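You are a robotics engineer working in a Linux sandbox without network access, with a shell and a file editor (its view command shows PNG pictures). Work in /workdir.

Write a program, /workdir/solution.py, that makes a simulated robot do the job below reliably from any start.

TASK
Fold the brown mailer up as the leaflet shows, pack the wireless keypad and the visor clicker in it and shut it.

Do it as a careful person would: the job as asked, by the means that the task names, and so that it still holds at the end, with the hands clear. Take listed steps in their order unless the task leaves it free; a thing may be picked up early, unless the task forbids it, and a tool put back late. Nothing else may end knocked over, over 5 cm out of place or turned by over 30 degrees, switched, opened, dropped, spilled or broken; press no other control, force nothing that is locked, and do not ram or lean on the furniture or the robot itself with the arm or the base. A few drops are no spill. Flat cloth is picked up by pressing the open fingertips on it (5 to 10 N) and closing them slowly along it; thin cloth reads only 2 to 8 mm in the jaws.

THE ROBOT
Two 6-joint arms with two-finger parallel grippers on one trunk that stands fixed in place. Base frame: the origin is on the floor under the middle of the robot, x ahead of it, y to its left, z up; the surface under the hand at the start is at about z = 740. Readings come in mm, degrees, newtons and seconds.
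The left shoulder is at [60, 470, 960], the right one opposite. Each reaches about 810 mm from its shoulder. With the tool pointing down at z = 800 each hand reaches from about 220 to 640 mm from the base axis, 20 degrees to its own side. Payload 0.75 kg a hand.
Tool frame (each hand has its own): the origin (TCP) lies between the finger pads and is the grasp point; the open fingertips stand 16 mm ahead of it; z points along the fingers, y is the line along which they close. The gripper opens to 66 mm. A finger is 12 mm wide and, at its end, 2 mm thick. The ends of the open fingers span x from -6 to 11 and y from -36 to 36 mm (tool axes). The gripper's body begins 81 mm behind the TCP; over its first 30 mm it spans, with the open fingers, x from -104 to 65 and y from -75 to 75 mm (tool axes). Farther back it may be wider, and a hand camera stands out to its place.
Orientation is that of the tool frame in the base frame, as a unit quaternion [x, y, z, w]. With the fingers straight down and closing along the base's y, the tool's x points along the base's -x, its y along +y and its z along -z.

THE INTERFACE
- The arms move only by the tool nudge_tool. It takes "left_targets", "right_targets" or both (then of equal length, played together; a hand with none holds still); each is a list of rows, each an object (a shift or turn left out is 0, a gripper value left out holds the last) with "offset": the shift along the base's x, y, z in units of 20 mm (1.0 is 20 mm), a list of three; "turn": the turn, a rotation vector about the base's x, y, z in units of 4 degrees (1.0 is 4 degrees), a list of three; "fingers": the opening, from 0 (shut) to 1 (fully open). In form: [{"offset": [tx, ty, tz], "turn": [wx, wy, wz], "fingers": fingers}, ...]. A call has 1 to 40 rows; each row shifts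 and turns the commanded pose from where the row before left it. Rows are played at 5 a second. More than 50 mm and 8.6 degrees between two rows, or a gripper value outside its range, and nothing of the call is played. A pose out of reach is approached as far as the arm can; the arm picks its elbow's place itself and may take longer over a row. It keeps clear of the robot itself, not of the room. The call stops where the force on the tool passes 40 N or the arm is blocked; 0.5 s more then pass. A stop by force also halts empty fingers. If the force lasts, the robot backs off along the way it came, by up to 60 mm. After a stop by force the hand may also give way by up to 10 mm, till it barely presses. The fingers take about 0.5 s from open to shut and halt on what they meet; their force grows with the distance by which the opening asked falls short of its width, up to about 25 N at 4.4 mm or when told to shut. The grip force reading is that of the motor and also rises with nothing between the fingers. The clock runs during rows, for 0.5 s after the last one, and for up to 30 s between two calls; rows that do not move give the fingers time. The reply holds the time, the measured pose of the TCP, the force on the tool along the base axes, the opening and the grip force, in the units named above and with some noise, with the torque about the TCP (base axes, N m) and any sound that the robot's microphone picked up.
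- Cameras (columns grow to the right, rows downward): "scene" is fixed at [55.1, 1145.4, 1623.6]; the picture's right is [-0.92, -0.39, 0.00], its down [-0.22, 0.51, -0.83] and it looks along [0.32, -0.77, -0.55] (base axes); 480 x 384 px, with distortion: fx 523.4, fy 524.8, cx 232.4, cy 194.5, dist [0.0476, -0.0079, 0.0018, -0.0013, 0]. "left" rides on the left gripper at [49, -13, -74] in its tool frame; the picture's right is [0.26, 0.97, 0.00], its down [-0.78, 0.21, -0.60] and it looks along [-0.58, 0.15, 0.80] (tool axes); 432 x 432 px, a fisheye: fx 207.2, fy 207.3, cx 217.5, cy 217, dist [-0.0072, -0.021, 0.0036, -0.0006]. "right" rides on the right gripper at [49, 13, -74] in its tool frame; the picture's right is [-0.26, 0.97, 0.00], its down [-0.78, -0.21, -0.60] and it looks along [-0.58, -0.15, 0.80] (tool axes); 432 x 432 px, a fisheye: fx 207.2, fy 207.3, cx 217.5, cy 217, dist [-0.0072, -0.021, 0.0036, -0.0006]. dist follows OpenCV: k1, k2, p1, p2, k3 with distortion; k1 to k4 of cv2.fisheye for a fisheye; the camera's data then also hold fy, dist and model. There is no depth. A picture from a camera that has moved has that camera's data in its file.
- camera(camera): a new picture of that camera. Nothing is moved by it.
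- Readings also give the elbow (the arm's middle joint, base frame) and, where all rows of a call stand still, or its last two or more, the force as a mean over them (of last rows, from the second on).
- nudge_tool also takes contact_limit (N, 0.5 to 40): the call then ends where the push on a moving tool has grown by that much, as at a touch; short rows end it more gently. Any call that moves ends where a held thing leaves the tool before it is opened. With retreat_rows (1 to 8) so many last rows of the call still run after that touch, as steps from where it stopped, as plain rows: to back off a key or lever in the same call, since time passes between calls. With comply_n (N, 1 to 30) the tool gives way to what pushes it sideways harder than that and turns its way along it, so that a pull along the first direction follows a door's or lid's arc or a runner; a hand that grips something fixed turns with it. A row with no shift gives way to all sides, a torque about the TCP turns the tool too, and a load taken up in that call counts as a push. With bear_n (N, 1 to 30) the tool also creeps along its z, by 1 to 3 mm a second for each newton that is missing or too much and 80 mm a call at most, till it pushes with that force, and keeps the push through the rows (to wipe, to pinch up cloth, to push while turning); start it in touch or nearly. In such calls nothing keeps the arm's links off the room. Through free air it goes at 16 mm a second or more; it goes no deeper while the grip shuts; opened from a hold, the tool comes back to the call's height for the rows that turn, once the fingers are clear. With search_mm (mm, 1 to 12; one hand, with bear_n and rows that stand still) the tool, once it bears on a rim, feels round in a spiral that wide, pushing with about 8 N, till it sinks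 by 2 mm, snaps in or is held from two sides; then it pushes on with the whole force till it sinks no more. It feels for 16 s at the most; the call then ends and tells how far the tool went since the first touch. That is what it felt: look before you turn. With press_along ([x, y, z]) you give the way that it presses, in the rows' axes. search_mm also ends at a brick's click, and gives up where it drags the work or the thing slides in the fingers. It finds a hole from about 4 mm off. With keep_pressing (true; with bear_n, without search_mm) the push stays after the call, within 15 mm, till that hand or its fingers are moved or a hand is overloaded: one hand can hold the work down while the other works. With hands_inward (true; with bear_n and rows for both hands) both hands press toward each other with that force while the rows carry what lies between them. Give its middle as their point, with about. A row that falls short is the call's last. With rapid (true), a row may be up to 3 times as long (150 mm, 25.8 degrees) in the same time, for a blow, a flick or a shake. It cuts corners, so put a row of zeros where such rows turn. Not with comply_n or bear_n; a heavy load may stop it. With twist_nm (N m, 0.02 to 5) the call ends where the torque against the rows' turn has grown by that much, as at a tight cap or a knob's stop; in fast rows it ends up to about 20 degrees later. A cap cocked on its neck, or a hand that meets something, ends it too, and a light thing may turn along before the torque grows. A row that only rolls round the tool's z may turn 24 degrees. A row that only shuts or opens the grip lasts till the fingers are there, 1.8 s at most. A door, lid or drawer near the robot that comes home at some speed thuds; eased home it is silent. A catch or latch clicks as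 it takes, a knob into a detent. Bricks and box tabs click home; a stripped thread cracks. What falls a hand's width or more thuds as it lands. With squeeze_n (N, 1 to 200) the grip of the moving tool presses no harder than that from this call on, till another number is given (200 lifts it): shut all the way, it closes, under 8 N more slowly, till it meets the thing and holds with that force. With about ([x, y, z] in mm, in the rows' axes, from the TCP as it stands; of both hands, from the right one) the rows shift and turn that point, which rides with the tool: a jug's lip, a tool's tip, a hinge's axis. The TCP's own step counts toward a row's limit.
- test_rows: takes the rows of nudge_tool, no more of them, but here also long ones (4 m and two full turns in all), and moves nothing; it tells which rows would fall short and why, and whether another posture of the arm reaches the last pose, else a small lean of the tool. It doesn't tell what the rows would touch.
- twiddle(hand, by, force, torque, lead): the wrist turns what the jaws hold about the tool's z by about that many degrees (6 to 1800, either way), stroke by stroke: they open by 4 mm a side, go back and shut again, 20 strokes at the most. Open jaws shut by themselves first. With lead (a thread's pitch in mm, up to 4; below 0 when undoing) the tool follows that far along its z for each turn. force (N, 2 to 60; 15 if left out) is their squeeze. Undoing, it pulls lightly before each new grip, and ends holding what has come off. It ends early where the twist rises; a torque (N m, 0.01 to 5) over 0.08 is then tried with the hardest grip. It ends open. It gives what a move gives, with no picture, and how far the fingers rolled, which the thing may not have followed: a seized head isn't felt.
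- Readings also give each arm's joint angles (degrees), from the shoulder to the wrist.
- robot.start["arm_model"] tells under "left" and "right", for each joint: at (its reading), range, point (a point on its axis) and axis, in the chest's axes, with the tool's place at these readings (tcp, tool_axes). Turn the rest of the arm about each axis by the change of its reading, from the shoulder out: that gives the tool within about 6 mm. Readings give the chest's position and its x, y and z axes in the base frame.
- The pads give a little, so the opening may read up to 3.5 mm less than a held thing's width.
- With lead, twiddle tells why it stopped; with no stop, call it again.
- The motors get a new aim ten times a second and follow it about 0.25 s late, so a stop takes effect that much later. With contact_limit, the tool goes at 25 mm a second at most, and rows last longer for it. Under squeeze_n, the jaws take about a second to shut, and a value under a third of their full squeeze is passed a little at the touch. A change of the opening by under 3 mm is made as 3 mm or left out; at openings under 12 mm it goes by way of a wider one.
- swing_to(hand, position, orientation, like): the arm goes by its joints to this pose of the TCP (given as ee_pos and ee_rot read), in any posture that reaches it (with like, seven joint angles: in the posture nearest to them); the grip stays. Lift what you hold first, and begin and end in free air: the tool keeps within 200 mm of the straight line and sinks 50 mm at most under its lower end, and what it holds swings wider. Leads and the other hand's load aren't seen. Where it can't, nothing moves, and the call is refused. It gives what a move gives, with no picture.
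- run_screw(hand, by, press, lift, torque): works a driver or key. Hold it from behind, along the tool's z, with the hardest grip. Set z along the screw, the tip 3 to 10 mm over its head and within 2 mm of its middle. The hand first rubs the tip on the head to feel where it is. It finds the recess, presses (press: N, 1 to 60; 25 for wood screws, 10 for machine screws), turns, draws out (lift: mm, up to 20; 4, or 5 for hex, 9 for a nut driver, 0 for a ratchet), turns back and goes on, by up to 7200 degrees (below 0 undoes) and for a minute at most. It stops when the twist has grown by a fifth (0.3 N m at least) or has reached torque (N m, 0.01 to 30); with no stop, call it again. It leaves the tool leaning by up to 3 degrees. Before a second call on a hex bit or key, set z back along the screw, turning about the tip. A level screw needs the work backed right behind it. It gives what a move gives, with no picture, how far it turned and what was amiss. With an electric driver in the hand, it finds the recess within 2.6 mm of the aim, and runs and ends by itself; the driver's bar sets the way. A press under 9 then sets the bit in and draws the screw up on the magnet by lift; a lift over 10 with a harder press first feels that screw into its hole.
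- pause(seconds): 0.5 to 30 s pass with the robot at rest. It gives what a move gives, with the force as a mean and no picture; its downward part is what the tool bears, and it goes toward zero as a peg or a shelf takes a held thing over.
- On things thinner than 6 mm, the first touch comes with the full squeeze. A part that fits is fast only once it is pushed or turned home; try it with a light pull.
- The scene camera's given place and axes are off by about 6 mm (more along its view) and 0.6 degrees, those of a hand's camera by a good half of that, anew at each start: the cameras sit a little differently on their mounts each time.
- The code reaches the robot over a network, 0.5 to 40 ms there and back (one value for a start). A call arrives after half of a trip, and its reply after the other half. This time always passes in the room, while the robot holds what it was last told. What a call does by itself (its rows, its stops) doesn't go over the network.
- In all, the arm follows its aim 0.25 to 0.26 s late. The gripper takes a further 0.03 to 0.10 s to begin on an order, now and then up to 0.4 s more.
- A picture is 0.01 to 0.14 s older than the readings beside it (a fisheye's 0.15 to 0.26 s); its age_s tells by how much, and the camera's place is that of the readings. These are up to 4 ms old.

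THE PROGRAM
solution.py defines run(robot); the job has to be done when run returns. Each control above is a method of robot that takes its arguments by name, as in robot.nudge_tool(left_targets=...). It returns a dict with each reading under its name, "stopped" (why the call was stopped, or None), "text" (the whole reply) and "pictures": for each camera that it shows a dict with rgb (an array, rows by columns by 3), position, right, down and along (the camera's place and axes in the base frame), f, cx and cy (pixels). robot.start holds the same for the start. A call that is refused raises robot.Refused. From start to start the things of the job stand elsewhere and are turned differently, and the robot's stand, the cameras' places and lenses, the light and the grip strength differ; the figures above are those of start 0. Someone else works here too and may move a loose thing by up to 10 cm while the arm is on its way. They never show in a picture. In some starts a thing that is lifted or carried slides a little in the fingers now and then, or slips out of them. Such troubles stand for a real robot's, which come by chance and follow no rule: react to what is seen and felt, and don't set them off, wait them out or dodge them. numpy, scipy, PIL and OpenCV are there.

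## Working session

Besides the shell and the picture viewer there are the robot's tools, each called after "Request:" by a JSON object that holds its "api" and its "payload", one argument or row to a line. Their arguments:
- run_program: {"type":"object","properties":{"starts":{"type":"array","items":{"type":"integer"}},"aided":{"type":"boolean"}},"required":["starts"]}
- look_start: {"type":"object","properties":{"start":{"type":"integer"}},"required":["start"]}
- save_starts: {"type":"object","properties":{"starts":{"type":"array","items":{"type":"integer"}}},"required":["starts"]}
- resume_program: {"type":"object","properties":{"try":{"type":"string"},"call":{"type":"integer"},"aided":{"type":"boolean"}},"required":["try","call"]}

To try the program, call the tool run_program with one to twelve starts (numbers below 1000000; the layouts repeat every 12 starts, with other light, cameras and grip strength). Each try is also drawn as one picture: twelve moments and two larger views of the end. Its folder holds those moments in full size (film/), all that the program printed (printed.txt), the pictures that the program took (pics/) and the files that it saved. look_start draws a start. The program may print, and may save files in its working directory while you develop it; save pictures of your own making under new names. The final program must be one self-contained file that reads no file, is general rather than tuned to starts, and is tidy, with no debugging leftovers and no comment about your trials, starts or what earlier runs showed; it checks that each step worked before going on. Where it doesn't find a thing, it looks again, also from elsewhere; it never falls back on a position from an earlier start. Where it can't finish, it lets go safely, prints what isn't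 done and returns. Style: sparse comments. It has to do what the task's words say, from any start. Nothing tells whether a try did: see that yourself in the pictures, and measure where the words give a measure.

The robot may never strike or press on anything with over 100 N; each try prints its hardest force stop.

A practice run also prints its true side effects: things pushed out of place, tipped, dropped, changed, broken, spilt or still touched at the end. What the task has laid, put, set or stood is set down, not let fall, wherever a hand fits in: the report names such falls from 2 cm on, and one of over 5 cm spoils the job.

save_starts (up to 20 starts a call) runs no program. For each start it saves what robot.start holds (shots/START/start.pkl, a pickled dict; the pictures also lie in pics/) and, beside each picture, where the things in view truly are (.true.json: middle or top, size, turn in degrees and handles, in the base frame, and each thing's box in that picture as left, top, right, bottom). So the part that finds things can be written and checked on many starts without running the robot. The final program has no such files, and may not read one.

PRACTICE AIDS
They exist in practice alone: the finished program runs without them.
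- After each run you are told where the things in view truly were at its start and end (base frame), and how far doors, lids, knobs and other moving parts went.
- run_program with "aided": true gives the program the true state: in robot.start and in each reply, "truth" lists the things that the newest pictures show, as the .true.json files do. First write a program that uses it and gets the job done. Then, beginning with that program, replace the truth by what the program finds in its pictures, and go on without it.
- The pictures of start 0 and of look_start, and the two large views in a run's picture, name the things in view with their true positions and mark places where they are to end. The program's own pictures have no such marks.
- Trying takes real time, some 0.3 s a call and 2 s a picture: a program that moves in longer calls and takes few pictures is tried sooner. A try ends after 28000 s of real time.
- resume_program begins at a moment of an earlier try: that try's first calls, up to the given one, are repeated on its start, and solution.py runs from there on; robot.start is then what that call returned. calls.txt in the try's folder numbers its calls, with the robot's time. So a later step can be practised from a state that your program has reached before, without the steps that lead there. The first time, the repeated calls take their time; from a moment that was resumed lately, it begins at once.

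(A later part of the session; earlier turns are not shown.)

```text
truly, at the start (base frame, mm): brown mailer middle [339.0, -68.0, 741.0], turned -140.0 degrees; wireless keypad middle [284.0, -339.0, 749.0], turned 80.0 degrees; brown mailer inside top [341.0, -71.0, 743.0], turned -140.0 degrees; visor clicker middle [663.0, 124.0, 748.0], turned -143.0 degrees; brown mailer right lid wing middle [374.0, -265.0, 741.0], turned to 0.0 degrees (shut 90.0, open 0.0); brown mailer right back ear middle [310.0, -205.0, 741.0], turned to 0.0 degrees (shut 90.0, open 0.0); brown mailer lid middle [450.0, -200.0, 741.0], turned to -0.0 degrees (shut 90.0, open 0.0); brown mailer back wall middle [395.0, -135.0, 741.0], turned to -0.0 degrees (shut 90.0, open 0.0); brown mailer tuck flap middle [502.0, -263.0, 741.0], turned to -0.0 degrees (shut 90.0, open 0.0); brown mailer right outer wall middle [248.0, -145.0, 741.0], turned to -0.0 degrees (shut 90.0, open 0.0); brown mailer right wall top middle [222.0, -167.0, 741.0], turned to 0.0 degrees (shut 90.0, open 0.0); brown mailer right inner wall middle [196.0, -188.0, 741.0], turned to 0.0 degrees (shut 90.0, open 0.0); brown mailer left lid wing middle [526.0, -137.0, 741.0], turned to 0.0 degrees (shut 90.0, open 0.0); brown mailer left back ear middle [478.0, -63.0, 741.0], turned to 0.0 degrees (shut 90.0, open 0.0); brown mailer right front ear middle [200.0, -73.0, 741.0], turned to -0.0 degrees (shut 90.0, open 0.0); brown mailer front wall middle [283.0, -2.0, 741.0], turned to 0.0 degrees (shut 90.0, open 0.0)
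truly, at the end (base frame, mm): brown mailer right wall top middle [339.0, -109.0, 802.0], turned to 93.8 degrees (shut 90.0, open 0.0); brown mailer left wall top middle [338.0, 62.0, 802.0], turned to 92.0 degrees (shut 90.0, open 0.0); brown mailer right outer wall middle [339.0, -112.0, 772.0], turned to 89.6 degrees (shut 90.0, open 0.0); brown mailer left outer wall middle [338.0, 65.0, 772.0], turned to 89.6 degrees (shut 90.0, open 0.0); brown mailer right lid wing middle [340.0, -101.0, 778.0], turned to 89.0 degrees (shut 90.0, open 0.0); brown mailer right inner wall middle [339.0, -105.0, 772.0], turned to 85.5 degrees (shut 90.0, open 0.0); brown mailer left lid wing middle [339.0, 54.0, 778.0], turned to 89.0 degrees (shut 90.0, open 0.0); brown mailer left inner wall middle [338.0, 58.0, 772.0], turned to 87.3 degrees (shut 90.0, open 0.0); brown mailer lid middle [339.0, -23.0, 800.0], turned to 91.4 degrees (shut 90.0, open 0.0); brown mailer front wall middle [282.0, -24.0, 772.0], turned to 89.3 degrees (shut 90.0, open 0.0); brown mailer tuck flap middle [285.0, -24.0, 771.0], turned to 88.2 degrees (shut 90.0, open 0.0); brown mailer back wall middle [395.0, -23.0, 772.0], turned to 91.0 degrees (shut 90.0, open 0.0)
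truly, parts that move: brown mailer right lid wing turns from 90 (shut) to 0 (open) degrees: 0 at the start, -1.4 to 146.8 on the way, 89 at the end; brown mailer right back ear turns from 90 (shut) to 0 (open) degrees: 0 at the start, -0.2 to 140.8 on the way, 89.5 at the end; brown mailer lid turns from 90 (shut) to 0 (open) degrees: -0 at the start, -10.7 to 91.4 on the way, 91.4 at the end; brown mailer back wall turns from 90 (shut) to 0 (open) degrees: -0 at the start, -0 to 123 on the way, 91 at the end; brown mailer tuck flap turns from 90 (shut) to 0 (open) degrees: -0 at the start, -1.5 to 122.3 on the way, 88.2 at the end; brown mailer right outer wall turns from 90 (shut) to 0 (open) degrees: -0 at the start, -0.2 to 90.4 on the way, 89.6 at the end; brown mailer right wall top turns from 90 (shut) to 0 (open) degrees: 0 at the start, -0.6 to 94.8 on the way, 93.8 at the end; brown mailer right inner wall turns from 90 (shut) to 0 (open) degrees: 0 at the start, -0.2 to 114 on the way, 85.5 at the end
done, t 2139 cpu 103 stops 4 retries 3

start 100: the program ran to its end; ended at 2403 s after 1544 calls; force stops 2, the hardest at 40 N; side effects: none; picture: runs/074_start100/film.png
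truly, at the start (base frame, mm): brown mailer middle [313.0, 128.0, 741.0], turned -108.0 degrees; wireless keypad middle [417.0, -181.0, 749.0], turned 27.0 degrees; brown mailer inside top [316.0, 127.0, 743.0], turned -108.0 degrees; visor clicker middle [473.0, 342.0, 748.0], turned -15.0 degrees; brown mailer right back ear middle [360.0, -3.0, 741.0], turned to 0.0 degrees (shut 90.0, open 0.0); brown mailer left inner wall middle [371.0, 305.0, 741.0], turned to 0.0 degrees (shut 90.0, open 0.0); brown mailer left wall top middle [360.0, 274.0, 741.0], turned to 0.0 degrees (shut 90.0, open 0.0); brown mailer left outer wall middle [350.0, 242.0, 741.0], turned to -0.0 degrees (shut 90.0, open 0.0); brown mailer right wall top middle [265.0, -17.0, 741.0], turned to 0.0 degrees (shut 90.0, open 0.0); brown mailer right outer wall middle [275.0, 15.0, 741.0], turned to -0.0 degrees (shut 90.0, open 0.0); brown mailer right lid wing middle [446.0, -20.0, 741.0], turned to 0.0 degrees (shut 90.0, open 0.0); brown mailer right inner wall middle [255.0, -48.0, 741.0], turned to 0.0 degrees (shut 90.0, open 0.0); brown mailer left front ear middle [266.0, 260.0, 741.0], turned to -0.0 degrees (shut 90.0, open 0.0); brown mailer back wall middle [395.0, 101.0, 741.0], turned to -0.0 degrees (shut 90.0, open 0.0); brown mailer left back ear middle [428.0, 206.0, 741.0], turned to 0.0 degrees (shut 90.0, open 0.0); brown mailer lid middle [476.0, 75.0, 741.0], turned to -0.0 degrees (shut 90.0, open 0.0)
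truly, at the end (base frame, mm): brown mailer left wall top middle [336.0, 82.0, 802.0], turned to 92.9 degrees (shut 90.0, open 0.0); brown mailer right wall top middle [334.0, -88.0, 802.0], turned to 92.1 degrees (shut 90.0, open 0.0); brown mailer left outer wall middle [336.0, 86.0, 772.0], turned to 89.6 degrees (shut 90.0, open 0.0); brown mailer right outer wall middle [334.0, -91.0, 772.0], turned to 89.6 degrees (shut 90.0, open 0.0); brown mailer left lid wing middle [336.0, 74.0, 778.0], turned to 89.8 degrees (shut 90.0, open 0.0); brown mailer left inner wall middle [336.0, 79.0, 772.0], turned to 86.4 degrees (shut 90.0, open 0.0); brown mailer right lid wing middle [335.0, -80.0, 778.0], turned to 89.6 degrees (shut 90.0, open 0.0); brown mailer right inner wall middle [334.0, -84.0, 772.0], turned to 87.2 degrees (shut 90.0, open 0.0); brown mailer lid middle [335.0, -3.0, 800.0], turned to 91.3 degrees (shut 90.0, open 0.0); brown mailer front wall middle [278.0, -2.0, 772.0], turned to 89.3 degrees (shut 90.0, open 0.0); brown mailer back wall middle [391.0, -3.0, 772.0], turned to 91.1 degrees (shut 90.0, open 0.0); mailer leaflet middle [654.0, 465.0, 873.0], turned -90.0 degrees
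truly, parts that move: brown mailer right back ear turns from 90 (shut) to 0 (open) degrees: 0 at the start, -0.3 to 144.9 on the way, 89.5 at the end; brown mailer left inner wall turns from 90 (shut) to 0 (open) degrees: 0 at the start, -1.1 to 111.5 on the way, 86.4 at the end; brown mailer left wall top turns from 90 (shut) to 0 (open) degrees: 0 at the start, -0.9 to 99.6 on the way, 92.9 at the end; brown mailer left outer wall turns from 90 (shut) to 0 (open) degrees: -0 at the start, -0.1 to 90.4 on the way, 89.6 at the end; brown mailer right wall top turns from 90 (shut) to 0 (open) degrees: 0 at the start, -0.9 to 98 on the way, 92.1 at the end; brown mailer right outer wall turns from 90 (shut) to 0 (open) degrees: -0 at the start, -1.8 to 90.4 on the way, 89.6 at the end; brown mailer right lid wing turns from 90 (shut) to 0 (open) degrees: 0 at the start, -16.3 to 151.4 on the way, 89.6 at the end; brown mailer right inner wall turns from 90 (shut) to 0 (open) degrees: 0 at the start, -1.5 to 110.1 on the way, 87.2 at the end
done, t 2403 cpu 118 stops 5 retries 5

start 101: the program ran to its end; ended at 2242 s after 1471 calls; force stops 0; side effects: none; picture: runs/074_start101/film.png
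truly, at the start (base frame, mm): brown mailer middle [357.0, 73.0, 741.0], turned -106.0 degrees; wireless keypad middle [471.0, -181.0, 749.0], turned -104.0 degrees; brown mailer inside top [360.0, 72.0, 743.0], turned -106.0 degrees; visor clicker middle [456.0, 426.0, 748.0], turned -152.0 degrees; brown mailer left front ear middle [304.0, 202.0, 741.0], turned to -0.0 degrees (shut 90.0, open 0.0); brown mailer left wall top middle [398.0, 220.0, 741.0], turned to 0.0 degrees (shut 90.0, open 0.0); brown mailer left inner wall middle [407.0, 252.0, 741.0], turned to 0.0 degrees (shut 90.0, open 0.0); brown mailer left outer wall middle [389.0, 188.0, 741.0], turned to -0.0 degrees (shut 90.0, open 0.0); brown mailer right wall top middle [315.0, -74.0, 741.0], turned to 0.0 degrees (shut 90.0, open 0.0); brown mailer right inner wall middle [306.0, -106.0, 741.0], turned to 0.0 degrees (shut 90.0, open 0.0); brown mailer left back ear middle [469.0, 156.0, 741.0], turned to 0.0 degrees (shut 90.0, open 0.0); brown mailer front wall middle [273.0, 97.0, 741.0], turned to 0.0 degrees (shut 90.0, open 0.0); brown mailer right outer wall middle [324.0, -41.0, 741.0], turned to -0.0 degrees (shut 90.0, open 0.0); brown mailer right front ear middle [244.0, -9.0, 741.0], turned to -0.0 degrees (shut 90.0, open 0.0); brown mailer right back ear middle [409.0, -56.0, 741.0], turned to 0.0 degrees (shut 90.0, open 0.0); brown mailer back wall middle [440.0, 50.0, 741.0], turned to -0.0 degrees (shut 90.0, open 0.0)
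truly, at the end (base frame, mm): brown mailer left wall top middle [341.0, 79.0, 802.0], turned to 94.5 degrees (shut 90.0, open 0.0); brown mailer right wall top middle [337.0, -91.0, 802.0], turned to 91.5 degrees (shut 90.0, open 0.0); brown mailer left outer wall middle [342.0, 83.0, 772.0], turned to 89.6 degrees (shut 90.0, open 0.0); brown mailer left lid wing middle [342.0, 72.0, 778.0], turned to 89.0 degrees (shut 90.0, open 0.0); brown mailer right outer wall middle [337.0, -94.0, 772.0], turned to 89.6 degrees (shut 90.0, open 0.0); brown mailer left inner wall middle [341.0, 76.0, 772.0], turned to 84.8 degrees (shut 90.0, open 0.0); brown mailer right lid wing middle [338.0, -83.0, 778.0], turned to 90.6 degrees (shut 90.0, open 0.0); brown mailer right inner wall middle [337.0, -87.0, 772.0], turned to 87.8 degrees (shut 90.0, open 0.0); brown mailer lid middle [340.0, -6.0, 800.0], turned to 91.5 degrees (shut 90.0, open 0.0); brown mailer front wall middle [283.0, -4.0, 772.0], turned to 89.4 degrees (shut 90.0, open 0.0); brown mailer back wall middle [395.0, -7.0, 772.0], turned to 90.9 degrees (shut 90.0, open 0.0); mailer leaflet middle [654.0, 465.0, 873.0], turned -90.0 degrees
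truly, parts that move: brown mailer left front ear turns from 90 (shut) to 0 (open) degrees: -0 at the start, -73.7 to 141.7 on the way, 89.5 at the end; brown mailer left wall top turns from 90 (shut) to 0 (open) degrees: 0 at the start, -0.9 to 99.6 on the way, 94.5 at the end; brown mailer left inner wall turns from 90 (shut) to 0 (open) degrees: 0 at the start, -1.9 to 104.7 on the way, 84.8 at the end; brown mailer left outer wall turns from 90 (shut) to 0 (open) degrees: -0 at the start, -0.1 to 90.4 on the way, 89.6 at the end; brown mailer right wall top turns from 90 (shut) to 0 (open) degrees: 0 at the start, -1.1 to 94.3 on the way, 91.5 at the end; brown mailer right inner wall turns from 90 (shut) to 0 (open) degrees: 0 at the start, -1 to 112.1 on the way, 87.8 at the end; brown mailer left back ear turns from 90 (shut) to 0 (open) degrees: 0 at the start, 0 to 149.6 on the way, 89.5 at the end; brown mailer front wall turns from 90 (shut) to 0 (open) degrees: 0 at the start, 0 to 159.6 on the way, 89.4 at the end
done, t 2242 cpu 105 stops 0 retries 4

start 102: the program ran to its end; ended at 2233 s after 1437 calls; force stops 0; side effects: none; picture: runs/074_start102/film.png
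truly, at the start (base frame, mm): brown mailer middle [331.0, 96.0, 741.0], turned -111.0 degrees; wireless keypad middle [470.0, -185.0, 749.0], turned 13.0 degrees; brown mailer inside top [334.0, 94.0, 743.0], turned -111.0 degrees; visor clicker middle [436.0, 369.0, 748.0], turned 82.0 degrees; brown mailer right back ear middle [371.0, -38.0, 741.0], turned to 0.0 degrees (shut 90.0, open 0.0); brown mailer right outer wall middle [288.0, -15.0, 741.0], turned to -0.0 degrees (shut 90.0, open 0.0); brown mailer right wall top middle [275.0, -47.0, 741.0], turned to 0.0 degrees (shut 90.0, open 0.0); brown mailer right inner wall middle [263.0, -78.0, 741.0], turned to 0.0 degrees (shut 90.0, open 0.0); brown mailer right lid wing middle [456.0, -60.0, 741.0], turned to 0.0 degrees (shut 90.0, open 0.0); brown mailer back wall middle [412.0, 64.0, 741.0], turned to -0.0 degrees (shut 90.0, open 0.0); brown mailer right front ear middle [211.0, 24.0, 741.0], turned to -0.0 degrees (shut 90.0, open 0.0); brown mailer lid middle [492.0, 33.0, 741.0], turned to -0.0 degrees (shut 90.0, open 0.0); brown mailer front wall middle [250.0, 127.0, 741.0], turned to 0.0 degrees (shut 90.0, open 0.0); brown mailer tuck flap middle [568.0, 4.0, 741.0], turned to -0.0 degrees (shut 90.0, open 0.0); brown mailer left outer wall middle [374.0, 207.0, 741.0], turned to -0.0 degrees (shut 90.0, open 0.0); brown mailer left back ear middle [450.0, 167.0, 741.0], turned to 0.0 degrees (shut 90.0, open 0.0)
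truly, at the end (base frame, mm): brown mailer left wall top middle [329.0, 78.0, 802.0], turned to 93.7 degrees (shut 90.0, open 0.0); brown mailer right wall top middle [330.0, -93.0, 802.0], turned to 92.1 degrees (shut 90.0, open 0.0); brown mailer left outer wall middle [329.0, 81.0, 772.0], turned to 89.6 degrees (shut 90.0, open 0.0); brown mailer right outer wall middle [330.0, -96.0, 772.0], turned to 89.6 degrees (shut 90.0, open 0.0); brown mailer left lid wing middle [330.0, 70.0, 778.0], turned to 89.0 degrees (shut 90.0, open 0.0); brown mailer left inner wall middle [329.0, 74.0, 772.0], turned to 85.6 degrees (shut 90.0, open 0.0); brown mailer right lid wing middle [331.0, -85.0, 778.0], turned to 89.2 degrees (shut 90.0, open 0.0); brown mailer right inner wall middle [330.0, -89.0, 772.0], turned to 87.3 degrees (shut 90.0, open 0.0); brown mailer lid middle [330.0, -7.0, 800.0], turned to 91.3 degrees (shut 90.0, open 0.0); brown mailer front wall middle [273.0, -8.0, 772.0], turned to 89.3 degrees (shut 90.0, open 0.0)
truly, parts that move: brown mailer right back ear turns from 90 (shut) to 0 (open) degrees: 0 at the start, 0 to 140.9 on the way, 89.5 at the end; brown mailer right outer wall turns from 90 (shut) to 0 (open) degrees: -0 at the start, -0.7 to 90.4 on the way, 89.6 at the end; brown mailer right wall top turns from 90 (shut) to 0 (open) degrees: 0 at the start, -1 to 94.3 on the way, 92.1 at the end; brown mailer right inner wall turns from 90 (shut) to 0 (open) degrees: 0 at the start, -1.5 to 111.3 on the way, 87.3 at the end; brown mailer right lid wing turns from 90 (shut) to 0 (open) degrees: 0 at the start, -1.5 to 150.4 on the way, 89.2 at the end; brown mailer back wall turns from 90 (shut) to 0 (open) degrees: -0 at the start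, -0 to 123.6 on the way, 91.1 at the end; brown mailer right front ear turns from 90 (shut) to 0 (open) degrees: -0 at the start, -72.2 to 149 on the way, 89.5 at the end; brown mailer lid turns from 90 (shut) to 0 (open) degrees: -0 at the start, -11.5 to 91.3 on the way, 91.3 at the end
done, t 2233 cpu 105 stops 2 retries 4

start 103: the program ran to its end; ended at 1574 s after 1034 calls; force stops 0; side effects: wj mailer left back ear is still touched; picture: runs/074_start103/film.png
truly, at the start (base frame, mm): brown mailer middle [315.0, 5.0, 741.0], turned -84.0 degrees; wireless keypad middle [530.0, -281.0, 749.0], turned -144.0 degrees; brown mailer inside top [319.0, 5.0, 743.0], turned -84.0 degrees; visor clicker middle [429.0, 254.0, 748.0], turned 108.0 degrees; brown mailer right wall top middle [330.0, -148.0, 741.0], turned to 0.0 degrees (shut 90.0, open 0.0); brown mailer right back ear middle [411.0, -96.0, 741.0], turned to 0.0 degrees (shut 90.0, open 0.0); brown mailer right inner wall middle [333.0, -181.0, 741.0], turned to 0.0 degrees (shut 90.0, open 0.0); brown mailer right outer wall middle [327.0, -114.0, 741.0], turned to -0.0 degrees (shut 90.0, open 0.0); brown mailer right lid wing middle [497.0, -77.0, 741.0], turned to 0.0 degrees (shut 90.0, open 0.0); brown mailer right front ear middle [240.0, -113.0, 741.0], turned to -0.0 degrees (shut 90.0, open 0.0); brown mailer back wall middle [401.0, 13.0, 741.0], turned to -0.0 degrees (shut 90.0, open 0.0); brown mailer left wall top middle [300.0, 157.0, 741.0], turned to 0.0 degrees (shut 90.0, open 0.0); brown mailer left outer wall middle [303.0, 123.0, 741.0], turned to -0.0 degrees (shut 90.0, open 0.0); brown mailer lid middle [486.0, 22.0, 741.0], turned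 to -0.0 degrees (shut 90.0, open 0.0); brown mailer left inner wall middle [296.0, 190.0, 741.0], turned to 0.0 degrees (shut 90.0, open 0.0); brown mailer left back ear middle [389.0, 122.0, 741.0], turned to 0.0 degrees (shut 90.0, open 0.0)
truly, at the end (base frame, mm): brown mailer middle [388.0, -46.0, 742.0], turned -92.0 degrees; wireless keypad middle [550.0, -306.0, 749.0], turned 150.0 degrees; brown mailer inside top [392.0, -46.0, 743.0], turned -92.0 degrees; visor clicker middle [437.0, 257.0, 748.0], turned -119.0 degrees; brown mailer left back ear middle [426.0, 50.0, 771.0], turned to 60.2 degrees (shut 90.0, open 0.0); brown mailer left front ear middle [357.0, 44.0, 772.0], turned to 82.2 degrees (shut 90.0, open 0.0); brown mailer left outer wall middle [392.0, 73.0, 742.0], turned to 0.5 degrees (shut 90.0, open 0.0); brown mailer left lid wing middle [451.0, 52.0, 858.0], turned to -0.0 degrees (shut 90.0, open 0.0); brown mailer left wall top middle [393.0, 107.0, 742.0], turned to 1.1 degrees (shut 90.0, open 0.0); brown mailer back wall middle [445.0, -48.0, 772.0], turned to 88.5 degrees (shut 90.0, open 0.0); brown mailer left inner wall middle [394.0, 140.0, 744.0], turned to 1.2 degrees (shut 90.0, open 0.0); brown mailer lid middle [447.0, -48.0, 857.0], turned to -0.5 degrees (shut 90.0, open 0.0); brown mailer front wall middle [329.0, -44.0, 772.0], turned to 86.0 degrees (shut 90.0, open 0.0); brown mailer tuck flap middle [450.0, -48.0, 939.0], turned to -0.7 degrees (shut 90.0, open 0.0); brown mailer right back ear middle [417.0, -134.0, 771.0], turned to 85.5 degrees (shut 90.0, open 0.0); brown mailer right front ear middle [351.0, -130.0, 772.0], turned to 88.5 degrees (shut 90.0, open 0.0)
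truly, parts that move: brown mailer right wall top turns from 90 (shut) to 0 (open) degrees: 0 at the start, -1 to 72.1 on the way, 42 at the end; brown mailer right back ear turns from 90 (shut) to 0 (open) degrees: 0 at the start, 0 to 144.4 on the way, 85.5 at the end; brown mailer right inner wall turns from 90 (shut) to 0 (open) degrees: 0 at the start, -1 to 112.6 on the way, 65.7 at the end; brown mailer right outer wall turns from 90 (shut) to 0 (open) degrees: -0 at the start, -1.1 to 90.5 on the way, 50.9 at the end; brown mailer right lid wing turns from 90 (shut) to 0 (open) degrees: 0 at the start, -1.5 to 0.1 on the way, -0.7 at the end; brown mailer right front ear turns from 90 (shut) to 0 (open) degrees: -0 at the start, -74.7 to 149.1 on the way, 88.5 at the end; brown mailer back wall turns from 90 (shut) to 0 (open) degrees: -0 at the start, -0 to 123.3 on the way, 88.5 at the end; brown mailer left wall top turns from 90 (shut) to 0 (open) degrees: 0 at the start, 0 to 2.8 on the way, 1.1 at the end
FAILED step 6 roll the right side wall in at call 1034 t 1574

start 104: the program ran to its end; ended at 2092 s after 1337 calls; force stops 0; side effects: none; picture: runs/074_start104/film.png
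truly, at the start (base frame, mm): brown mailer middle [326.0, 230.0, 741.0], turned -111.0 degrees; wireless keypad middle [424.0, -112.0, 749.0], turned -139.0 degrees; brown mailer inside top [330.0, 228.0, 743.0], turned -111.0 degrees; visor clicker middle [478.0, 490.0, 748.0], turned -10.0 degrees; brown mailer right inner wall middle [260.0, 56.0, 741.0], turned to 0.0 degrees (shut 90.0, open 0.0); brown mailer right wall top middle [272.0, 87.0, 741.0], turned to 0.0 degrees (shut 90.0, open 0.0); brown mailer right outer wall middle [284.0, 118.0, 741.0], turned to -0.0 degrees (shut 90.0, open 0.0); brown mailer right back ear middle [367.0, 96.0, 741.0], turned to 0.0 degrees (shut 90.0, open 0.0); brown mailer right front ear middle [207.0, 158.0, 741.0], turned to -0.0 degrees (shut 90.0, open 0.0); brown mailer right lid wing middle [453.0, 75.0, 741.0], turned to 0.0 degrees (shut 90.0, open 0.0); brown mailer back wall middle [408.0, 199.0, 741.0], turned to -0.0 degrees (shut 90.0, open 0.0); brown mailer front wall middle [245.0, 261.0, 741.0], turned to 0.0 degrees (shut 90.0, open 0.0); brown mailer lid middle [488.0, 168.0, 741.0], turned to -0.0 degrees (shut 90.0, open 0.0); brown mailer left front ear middle [286.0, 363.0, 741.0], turned to -0.0 degrees (shut 90.0, open 0.0); brown mailer left inner wall middle [393.0, 404.0, 741.0], turned to 0.0 degrees (shut 90.0, open 0.0); brown mailer left wall top middle [381.0, 372.0, 741.0], turned to 0.0 degrees (shut 90.0, open 0.0)
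truly, at the end (base frame, mm): brown mailer left wall top middle [344.0, 80.0, 802.0], turned to 92.8 degrees (shut 90.0, open 0.0); brown mailer right wall top middle [340.0, -90.0, 802.0], turned to 92.0 degrees (shut 90.0, open 0.0); brown mailer left outer wall middle [344.0, 83.0, 772.0], turned to 89.6 degrees (shut 90.0, open 0.0); brown mailer right outer wall middle [340.0, -94.0, 772.0], turned to 89.6 degrees (shut 90.0, open 0.0); brown mailer left lid wing middle [345.0, 72.0, 778.0], turned to 89.0 degrees (shut 90.0, open 0.0); brown mailer right lid wing middle [341.0, -83.0, 778.0], turned to 89.0 degrees (shut 90.0, open 0.0); brown mailer left inner wall middle [344.0, 76.0, 772.0], turned to 86.5 degrees (shut 90.0, open 0.0); brown mailer right inner wall middle [340.0, -87.0, 772.0], turned to 87.3 degrees (shut 90.0, open 0.0); brown mailer lid middle [342.0, -5.0, 800.0], turned to 91.4 degrees (shut 90.0, open 0.0); brown mailer front wall middle [285.0, -4.0, 772.0], turned to 89.3 degrees (shut 90.0, open 0.0); brown mailer back wall middle [398.0, -7.0, 772.0], turned to 91.0 degrees (shut 90.0, open 0.0)
truly, parts that move: brown mailer right inner wall turns from 90 (shut) to 0 (open) degrees: 0 at the start, -0.7 to 112.7 on the way, 87.3 at the end; brown mailer right wall top turns from 90 (shut) to 0 (open) degrees: 0 at the start, -0.7 to 94.6 on the way, 92 at the end; brown mailer right outer wall turns from 90 (shut) to 0 (open) degrees: -0 at the start, -1.1 to 90.4 on the way, 89.6 at the end; brown mailer right back ear turns from 90 (shut) to 0 (open) degrees: 0 at the start, 0 to 142.4 on the way, 89.5 at the end; brown mailer right front ear turns from 90 (shut) to 0 (open) degrees: -0 at the start, -73.6 to 146.8 on the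 way, 89.5 at the end; brown mailer right lid wing turns from 90 (shut) to 0 (open) degrees: 0 at the start, -2.6 to 150.2 on the way, 89 at the end; brown mailer back wall turns from 90 (shut) to 0 (open) degrees: -0 at the start, -0 to 121.6 on the way, 91 at the end; brown mailer front wall turns from 90 (shut) to 0 (open) degrees: 0 at the start, 0 to 159.6 on the way, 89.3 at the end
done, t 2092 cpu 95 stops 3 retries 3

start 105: the program ran to its end; ended at 2137 s after 1507 calls; force stops 1, the hardest at 40 N; side effects: none; picture: runs/074_start105/film.png
truly, at the start (base frame, mm): brown mailer middle [309.0, 34.0, 741.0], turned -94.0 degrees; wireless keypad middle [499.0, -308.0, 749.0], turned -143.0 degrees; brown mailer inside top [313.0, 33.0, 743.0], turned -94.0 degrees; visor clicker middle [303.0, 350.0, 748.0], turned 119.0 degrees; brown mailer left outer wall middle [319.0, 152.0, 741.0], turned to -0.0 degrees (shut 90.0, open 0.0); brown mailer left wall top middle [321.0, 186.0, 741.0], turned to 0.0 degrees (shut 90.0, open 0.0); brown mailer right wall top middle [298.0, -119.0, 741.0], turned to 0.0 degrees (shut 90.0, open 0.0); brown mailer right outer wall middle [300.0, -85.0, 741.0], turned to -0.0 degrees (shut 90.0, open 0.0); brown mailer right inner wall middle [295.0, -152.0, 741.0], turned to 0.0 degrees (shut 90.0, open 0.0); brown mailer left inner wall middle [324.0, 219.0, 741.0], turned to 0.0 degrees (shut 90.0, open 0.0); brown mailer right back ear middle [386.0, -83.0, 741.0], turned to 0.0 degrees (shut 90.0, open 0.0); brown mailer left back ear middle [403.0, 137.0, 741.0], turned to 0.0 degrees (shut 90.0, open 0.0); brown mailer left front ear middle [233.0, 150.0, 741.0], turned to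 -0.0 degrees (shut 90.0, open 0.0); brown mailer right front ear middle [216.0, -69.0, 741.0], turned to -0.0 degrees (shut 90.0, open 0.0); brown mailer back wall middle [396.0, 27.0, 741.0], turned to -0.0 degrees (shut 90.0, open 0.0); brown mailer right lid wing middle [474.0, -79.0, 741.0], turned to 0.0 degrees (shut 90.0, open 0.0)
truly, at the end (base frame, mm): brown mailer middle [341.0, -8.0, 741.0], turned -90.0 degrees; wireless keypad middle [509.0, -346.0, 749.0], turned 90.0 degrees; brown mailer inside top [345.0, -8.0, 743.0], turned -90.0 degrees; visor clicker middle [244.0, 391.0, 748.0], turned 124.0 degrees; mailer leaflet middle [654.0, 365.0, 873.0], turned -90.0 degrees
truly, parts that move: brown mailer left outer wall turns from 90 (shut) to 0 (open) degrees: -0 at the start, -0.1 to 90.4 on the way, 89.6 at the end; brown mailer left wall top turns from 90 (shut) to 0 (open) degrees: 0 at the start, -0.5 to 99.4 on the way, 93.7 at the end; brown mailer right wall top turns from 90 (shut) to 0 (open) degrees: 0 at the start, -0.9 to 95.1 on the way, 93.1 at the end; brown mailer right outer wall turns from 90 (shut) to 0 (open) degrees: -0 at the start, -0.2 to 90.4 on the way, 89.6 at the end; brown mailer right inner wall turns from 90 (shut) to 0 (open) degrees: 0 at the start, -1.6 to 111.1 on the way, 86.2 at the end; brown mailer left inner wall turns from 90 (shut) to 0 (open) degrees: 0 at the start, -1.6 to 106.1 on the way, 85.6 at the end; brown mailer right back ear turns from 90 (shut) to 0 (open) degrees: 0 at the start, -0.1 to 137.4 on the way, 89.5 at the end; brown mailer left back ear turns from 90 (shut) to 0 (open) degrees: 0 at the start, 0 to 145.9 on the way, 89.5 at the end
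FAILED step 9 pack the clicker at call 1507 t 2136

start 106: the program ran to its end; ended at 2254 s after 1477 calls; force stops 0; side effects: none; picture: runs/074_start106/film.png
truly, at the start (base frame, mm): brown mailer middle [442.0, -8.0, 741.0], turned -145.0 degrees; wireless keypad middle [355.0, -295.0, 749.0], turned -79.0 degrees; brown mailer inside top [444.0, -11.0, 743.0], turned -145.0 degrees; visor clicker middle [677.0, 215.0, 748.0], turned -93.0 degrees; brown mailer right inner wall middle [290.0, -116.0, 741.0], turned to 0.0 degrees (shut 90.0, open 0.0); brown mailer right wall top middle [317.0, -96.0, 741.0], turned to 0.0 degrees (shut 90.0, open 0.0); brown mailer right back ear middle [402.0, -141.0, 741.0], turned to 0.0 degrees (shut 90.0, open 0.0); brown mailer right outer wall middle [345.0, -77.0, 741.0], turned to -0.0 degrees (shut 90.0, open 0.0); brown mailer right lid wing middle [461.0, -206.0, 741.0], turned to 0.0 degrees (shut 90.0, open 0.0); brown mailer right front ear middle [303.0, -2.0, 741.0], turned to -0.0 degrees (shut 90.0, open 0.0); brown mailer back wall middle [492.0, -79.0, 741.0], turned to -0.0 degrees (shut 90.0, open 0.0); brown mailer lid middle [542.0, -148.0, 741.0], turned to -0.0 degrees (shut 90.0, open 0.0); brown mailer front wall middle [392.0, 63.0, 741.0], turned to 0.0 degrees (shut 90.0, open 0.0); brown mailer tuck flap middle [589.0, -215.0, 741.0], turned to -0.0 degrees (shut 90.0, open 0.0)
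truly, at the end (base frame, mm): brown mailer right wall top middle [394.0, -117.0, 802.0], turned to 93.5 degrees (shut 90.0, open 0.0); brown mailer left wall top middle [390.0, 53.0, 802.0], turned to 93.1 degrees (shut 90.0, open 0.0); brown mailer right outer wall middle [395.0, -121.0, 772.0], turned to 89.6 degrees (shut 90.0, open 0.0); brown mailer right lid wing middle [395.0, -110.0, 778.0], turned to 89.0 degrees (shut 90.0, open 0.0); brown mailer left outer wall middle [390.0, 56.0, 772.0], turned to 89.6 degrees (shut 90.0, open 0.0); brown mailer right inner wall middle [394.0, -114.0, 772.0], turned to 85.8 degrees (shut 90.0, open 0.0); brown mailer left lid wing middle [391.0, 45.0, 778.0], turned to 89.0 degrees (shut 90.0, open 0.0); brown mailer left inner wall middle [390.0, 49.0, 772.0], turned to 86.2 degrees (shut 90.0, open 0.0); brown mailer lid middle [393.0, -32.0, 800.0], turned to 91.5 degrees (shut 90.0, open 0.0); brown mailer front wall middle [335.0, -34.0, 772.0], turned to 89.4 degrees (shut 90.0, open 0.0); brown mailer back wall middle [448.0, -31.0, 772.0], turned to 90.9 degrees (shut 90.0, open 0.0)
truly, parts that move: brown mailer right inner wall turns from 90 (shut) to 0 (open) degrees: 0 at the start, -1.5 to 107.3 on the way, 85.8 at the end; brown mailer right wall top turns from 90 (shut) to 0 (open) degrees: 0 at the start, -0.9 to 94.9 on the way, 93.5 at the end; brown mailer right back ear turns from 90 (shut) to 0 (open) degrees: 0 at the start, 0 to 141.7 on the way, 89.5 at the end; brown mailer right outer wall turns from 90 (shut) to 0 (open) degrees: -0 at the start, -1 to 90.4 on the way, 89.6 at the end; brown mailer right lid wing turns from 90 (shut) to 0 (open) degrees: 0 at the start, -1.4 to 150.1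 on the way, 89 at the end; brown mailer right front ear turns from 90 (shut) to 0 (open) degrees: -0 at the start, -75.3 to 147.1 on the way, 89.5 at the end; brown mailer back wall turns from 90 (shut) to 0 (open) degrees: -0 at the start, -0 to 123.1 on the way, 90.9 at the end; brown mailer lid turns from 90 (shut) to 0 (open) degrees: -0 at the start, -10.1 to 91.5 on the way, 91.5 at the end
done, t 2254 cpu 103 stops 1 retries 3

start 107: the program ran to its end; ended at 1979 s after 1188 calls; force stops 0; side effects: wj mailer front is still touched; wj mailer left dust is still touched; picture: runs/074_start107/film.png
truly, at the start (base frame, mm): brown mailer middle [240.0, 119.0, 741.0], turned -88.0 degrees; wireless keypad middle [450.0, -162.0, 749.0], turned 43.0 degrees; brown mailer inside top [244.0, 120.0, 743.0], turned -88.0 degrees; visor clicker middle [347.0, 335.0, 748.0], turned 41.0 degrees; brown mailer right back ear middle [330.0, 13.0, 741.0], turned to 0.0 degrees (shut 90.0, open 0.0); brown mailer right outer wall middle [245.0, 0.0, 742.0], turned to 0.0 degrees (shut 90.0, open 0.0); brown mailer right wall top middle [246.0, -33.0, 742.0], turned to -0.0 degrees (shut 90.0, open 0.0); brown mailer left inner wall middle [233.0, 305.0, 742.0], turned to 0.0 degrees (shut 90.0, open 0.0); brown mailer right inner wall middle [247.0, -67.0, 742.0], turned to 0.0 degrees (shut 90.0, open 0.0); mailer leaflet middle [554.0, 415.0, 873.0], turned -90.0 degrees; brown mailer left back ear middle [321.0, 232.0, 742.0], turned to 0.0 degrees (shut 90.0, open 0.0); brown mailer left wall top middle [234.0, 272.0, 742.0], turned to -0.0 degrees (shut 90.0, open 0.0); brown mailer back wall middle [327.0, 123.0, 741.0], turned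 to 0.0 degrees (shut 90.0, open 0.0); brown mailer right lid wing middle [417.0, 27.0, 742.0], turned to 0.0 degrees (shut 90.0, open 0.0); brown mailer right front ear middle [159.0, 6.0, 742.0], turned to 0.0 degrees (shut 90.0, open 0.0); brown mailer left lid wing middle [409.0, 225.0, 742.0], turned to 0.0 degrees (shut 90.0, open 0.0)
truly, at the end (base frame, mm): brown mailer middle [321.0, -63.0, 785.0], turned -87.0 degrees; brown mailer inside top [325.0, -62.0, 783.0], turned -87.0 degrees; brown mailer left wall top middle [364.0, 25.0, 823.0], turned to 93.2 degrees (shut 90.0, open 0.0); brown mailer left lid wing middle [446.0, 44.0, 809.0], turned to -5.7 degrees (shut 90.0, open 0.0); brown mailer front wall middle [310.0, -63.0, 848.0], turned to 90.1 degrees (shut 90.0, open 0.0); brown mailer left outer wall middle [341.0, 27.0, 804.0], turned to 89.6 degrees (shut 90.0, open 0.0); brown mailer lid middle [449.0, -56.0, 810.0], turned to -2.0 degrees (shut 90.0, open 0.0); brown mailer back wall middle [381.0, -59.0, 760.0], turned to 89.2 degrees (shut 90.0, open 0.0); brown mailer tuck flap middle [489.0, -54.0, 869.0], turned to 64.2 degrees (shut 90.0, open 0.0); brown mailer right inner wall middle [350.0, -143.0, 804.0], turned to 88.4 degrees (shut 90.0, open 0.0); brown mailer right lid wing middle [441.0, -134.0, 829.0], turned to 87.9 degrees (shut 90.0, open 0.0); mailer leaflet middle [554.0, 415.0, 873.0], turned -90.0 degrees
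truly, parts that move: brown mailer right back ear turns from 90 (shut) to 0 (open) degrees: 0 at the start, -0.2 to 143.1 on the way, 89.5 at the end; brown mailer right outer wall turns from 90 (shut) to 0 (open) degrees: 0 at the start, -0.1 to 90.4 on the way, 89.5 at the end; brown mailer right wall top turns from 90 (shut) to 0 (open) degrees: -0 at the start, -0.4 to 94.8 on the way, 90.9 at the end; brown mailer left inner wall turns from 90 (shut) to 0 (open) degrees: 0 at the start, -0.3 to 110.8 on the way, 86.1 at the end; brown mailer right inner wall turns from 90 (shut) to 0 (open) degrees: 0 at the start, -1.5 to 110.2 on the way, 88.4 at the end; brown mailer left back ear turns from 90 (shut) to 0 (open) degrees: 0 at the start, -0.1 to 148.1 on the way, 89.5 at the end; brown mailer left wall top turns from 90 (shut) to 0 (open) degrees: -0 at the start, -0 to 99.6 on the way, 93.2 at the end; brown mailer back wall turns from 90 (shut) to 0 (open) degrees: 0 at the start, 0 to 122.9 on the way, 89.2 at the end
CRASH AssertionError('box tipped') in ['attempt', 'shut', 'close', 'check_wings', 'see']
FAILED step 14 shut the lid at call 1188 t 1979
```

```bash
cd /workdir && cat dev/lg.py | head -20; sed -n '/MARK 5 /,$p' runs/074_start103/log.txt | cut -c1-230
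```

```text
import sys,glob,re
# usage: lg.py run [starts|all] [regex] : show logs
run=int(sys.argv[1]);st=sys.argv[2] if len(sys.argv)>2 else 'all';pat=sys.argv[3] if len(sys.argv)>3 else '.'
for d in sorted(glob.glob(f'/workdir/runs/{run:03d}_start*'),key=lambda d:int(d.split('start')[1])%12):
    n=d.split('start')[1]
    if st!='all' and n not in st.split(','): continue
    try: L=[l.rstrip() for l in open(d+'/log.txt') if re.search(pat,l)]
    except FileNotFoundError: continue
    L=[re.sub(r'np\.\w+\(([^)]*)\)',r'\1',l) for l in L]
    print(f'== {n} (L{int(n)%12})',*( ['; '.join(l.strip() for l in L)] if pat!='.' else ['\n'+'\n'.join(L)]))
MARK 5 call 567 t 930 cpu 57
  hook z 1.3 in 0.3 up -1.3 6.0
[584] lift: box=390,-28,-92 Rinner=-1 Router=1 Rtop=-1 | saw Router=1 Rtop=-1 Rinner=-1 0.74  
  hook z 1.2 in 0.6 up -0.3 6.0
[602] lift: box=390,-27,-92 | saw Router=1 Rtop=-1 Rinner=-1 0.74  
  hook z 1.1 in 0.5 up -1.2 6.0
[617] lift: Rinner=0 Router=0 Rtop=0 | saw Router=1 Rtop=-1 Rinner=-0 0.74  
  hook z 1.2 in 0.4 up -1.1 6.0
[636] lift:  | saw Router=1 Rtop=-2 Rinner=0 0.74  
Trying to roll the right side wall in: the right side wall does not lift
   ^ at 636 ['side_wall', 'raise_side']
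[639] failed:  | r tip [225.5 -41.5 211.6] aim [225.9 -42.  211.9] F [-3.5  4.8 -0.7] w 66.1
[645] recover:  | saw Router=2 Rtop=-3 Rinner=6 back=59 0.74  
[653] recover:  | saw Router=1 Rtop=-3 Rinner=3 back=60 0.85  
[671] hold_middle: box=391,-29,-92 | saw  0.73  
  hook z 1.2 in 0.1 up -3.1 6.0
[690] lift: box=391,-28,-92 Rinner=-1 Router=1 Rtop=-1 | saw Router=2 Rtop=-3 Rinner=2 0.73  
  hook z 1.5 in -6.0 up -6.9 6.0
[706] lift: box=391,-29,-92 Rinner=0 Router=0 Rtop=0 | saw Router=1 Rtop=-3 Rinner=1 0.74  
  hook z 1.3 in -6.0 up -8.7 6.0
[726] lift:  | saw Router=1 Rtop=-3 Rinner=1 0.73  
  hook z 1.2 in 1.1 up -0.7 6.0
[746] lift: Rinner=-1 Router=1 Rtop=-1 | saw Router=1 Rtop=-3 Rinner=1 0.74  
Trying to roll the right side wall in: the right side wall does not lift
   ^ at 746 ['side_wall', 'raise_side']
[749] failed:  | r tip [226.3 -43.  211. ] aim [225.3 -42.7 212. ] F [-3.4  5.2 -0.8] w 66.1
[755] recover:  | saw Router=2 Rtop=-3 Rinner=0 back=58 0.76  
[763] recover:  | saw Router=1 Rtop=-3 Rinner=2 back=59 0.83  
[775] hold_middle:  | saw  0.72  
  hook z 1.2 in 0.7 up -1.3 6.0
[795] lift:  | saw Router=1 Rtop=-3 Rinner=2 0.72  
  hook z 1.4 in 0.2 up -1.6 6.0
[813] lift: Rinner=0 Router=0 Rtop=0 | saw Router=0 Rtop=-2 Rinner=1 0.73  
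  hook z 1.4 in 0.9 up -0.7 6.0
[833] lift: box=392,-29,-91 Router=11 Rtop=-1 | saw Router=13 Rtop=-3 Rinner=-2 0.72  
[854] raise_side: box=392,-28,-91 Rbe=86 Rinner=1 Router=50 Rtop=4 | saw Router=50 Rtop=1 Rinner=4 0.71  
[862] curl: front=87 Rbe=91 Rfe=89 Rinner=3 Router=86 Rtop=56 | r tip [85.9 -0.6 69.6] aim [83.5 -0.  65.7] F [-0.8 -0.5  7.2] w 0.0
[877] curl_side: box=392,-29,-91 Rbe=86 Rfe=88 Rinner=2 Router=51 Rtop=30 | saw Router=51 Rtop=23 Rinner=8 back=60 front=87 0.85  
[903] u5: box=393,-25,-90 back=83 Lbe=79 Lfe=82 Rbe=90 Rfe=90 Rinner=73 Router=90 Rtop=72 | r tip [68.4 -9.5 28.7] aim [72.2 -8.  25. ] F [ 4.4 -2.5  2.7] w 38.0
  [904] ODD stopped in row 7 (right hand): the held thing left the tool; the commanded pose is now the measured one
[909] close: box=393,-29,-90 back=82 front=86 Lbe=72 Rinner=113 Rtop=67 | r tip [87.2 -9.1 26. ] aim [85.5 -8.  26.2] F [ 0.9 -1.3 -0.1] w 8.6
[914] S10: box=393,-30,-90 Rinner=111 Rtop=69 | r tip [87.9 -9.4 15.1] aim [87.2 -9.1 18.4] F [-4.4  3.  10.7] w 9.4
[920] S15: Rinner=110 Rtop=70 | r tip [87.7 -9.8  8.4] aim [87.2 -9.1 12.7] F [ 4.  -0.4 16.7] w 9.2
[926] S200:  | r tip [ 87.6 -10.2   8.4] aim [87.2 -9.1 12.7] F [-6.2  4.3  6.8] w 8.6
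[938] side_wall: box=389,-46,-89 back=69 Lbe=67 Linner=1 Ltop=1 Rbe=86 Rfe=89 Rinner=66 Router=87 Rtop=42 | saw Router=51 Rtop=48 Rinner=58 0.83  
Trying to roll the right side wall in: the right side wall does not lock
   ^ at 938 ['side_wall']
[941] failed:  | r tip [206.2 -45.  211.2] aim [206.9 -44.5 212. ] F [-2.1  5.8  0. ] w 65.5
[947] recover:  | saw Router=52 Rtop=51 Rinner=53 back=70 0.79 OFF Rinner=53/66 
[956] recover: Rfe=88 Router=52 | saw Router=52 Rtop=46 Rinner=60 back=71 0.84  
The mailer stays where it is: the hands cannot slide the mailer
Trying to roll the right side wall in: the right arm cannot reach
   ^ at 970 ['side_wall', 'roll_side', 'reach', 'joint_path']
[973] failed: box=388,-46,-90 back=92 Lbe=62 Rbe=88 | r tip [226.4 -44.4 211.4] aim [225.8 -42.8 212. ] F [-0.7  2.7 -0.8] w 65.5
[979] recover: back=68 Lbe=67 Rbe=86 | saw Router=52 Rtop=57 Rinner=50 back=70 0.76 OFF Rinner=50/66 
[988] recover: Router=51 | saw Router=51 Rtop=46 Rinner=61 back=70 0.86  
The mailer stays where it is: the hands cannot slide the mailer
Trying to roll the right side wall in: the right arm cannot reach
   ^ at 1001 ['side_wall', 'roll_side', 'reach', 'joint_path']
[1004] failed: box=388,-46,-91 back=92 Lbe=64 Rbe=88 | r tip [226.5 -42.6 213.9] aim [226.4 -41.9 212. ] F [-0.9  2.2 -0.7] w 65.5
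[1010] recover: back=68 Lbe=67 Rbe=86 | saw Router=52 Rtop=49 Rinner=58 back=70 0.74  
[1019] recover:  | saw Router=51 Rtop=45 Rinner=61 back=70 0.85  
The mailer stays where it is: the hands cannot slide the mailer
Trying to roll the right side wall in: the right arm cannot reach
   ^ at 1031 ['side_wall', 'roll_side', 'reach', 'joint_path']
[1034] failed: box=388,-46,-92 back=88 Lbe=60 | r tip [227.1 -42.8 213.3] aim [226.4 -42.4 212. ] F [-0.5  2.4 -0.9] w 65.5
FAILED step 6 roll the right side wall in at call 1034 t 1574
```

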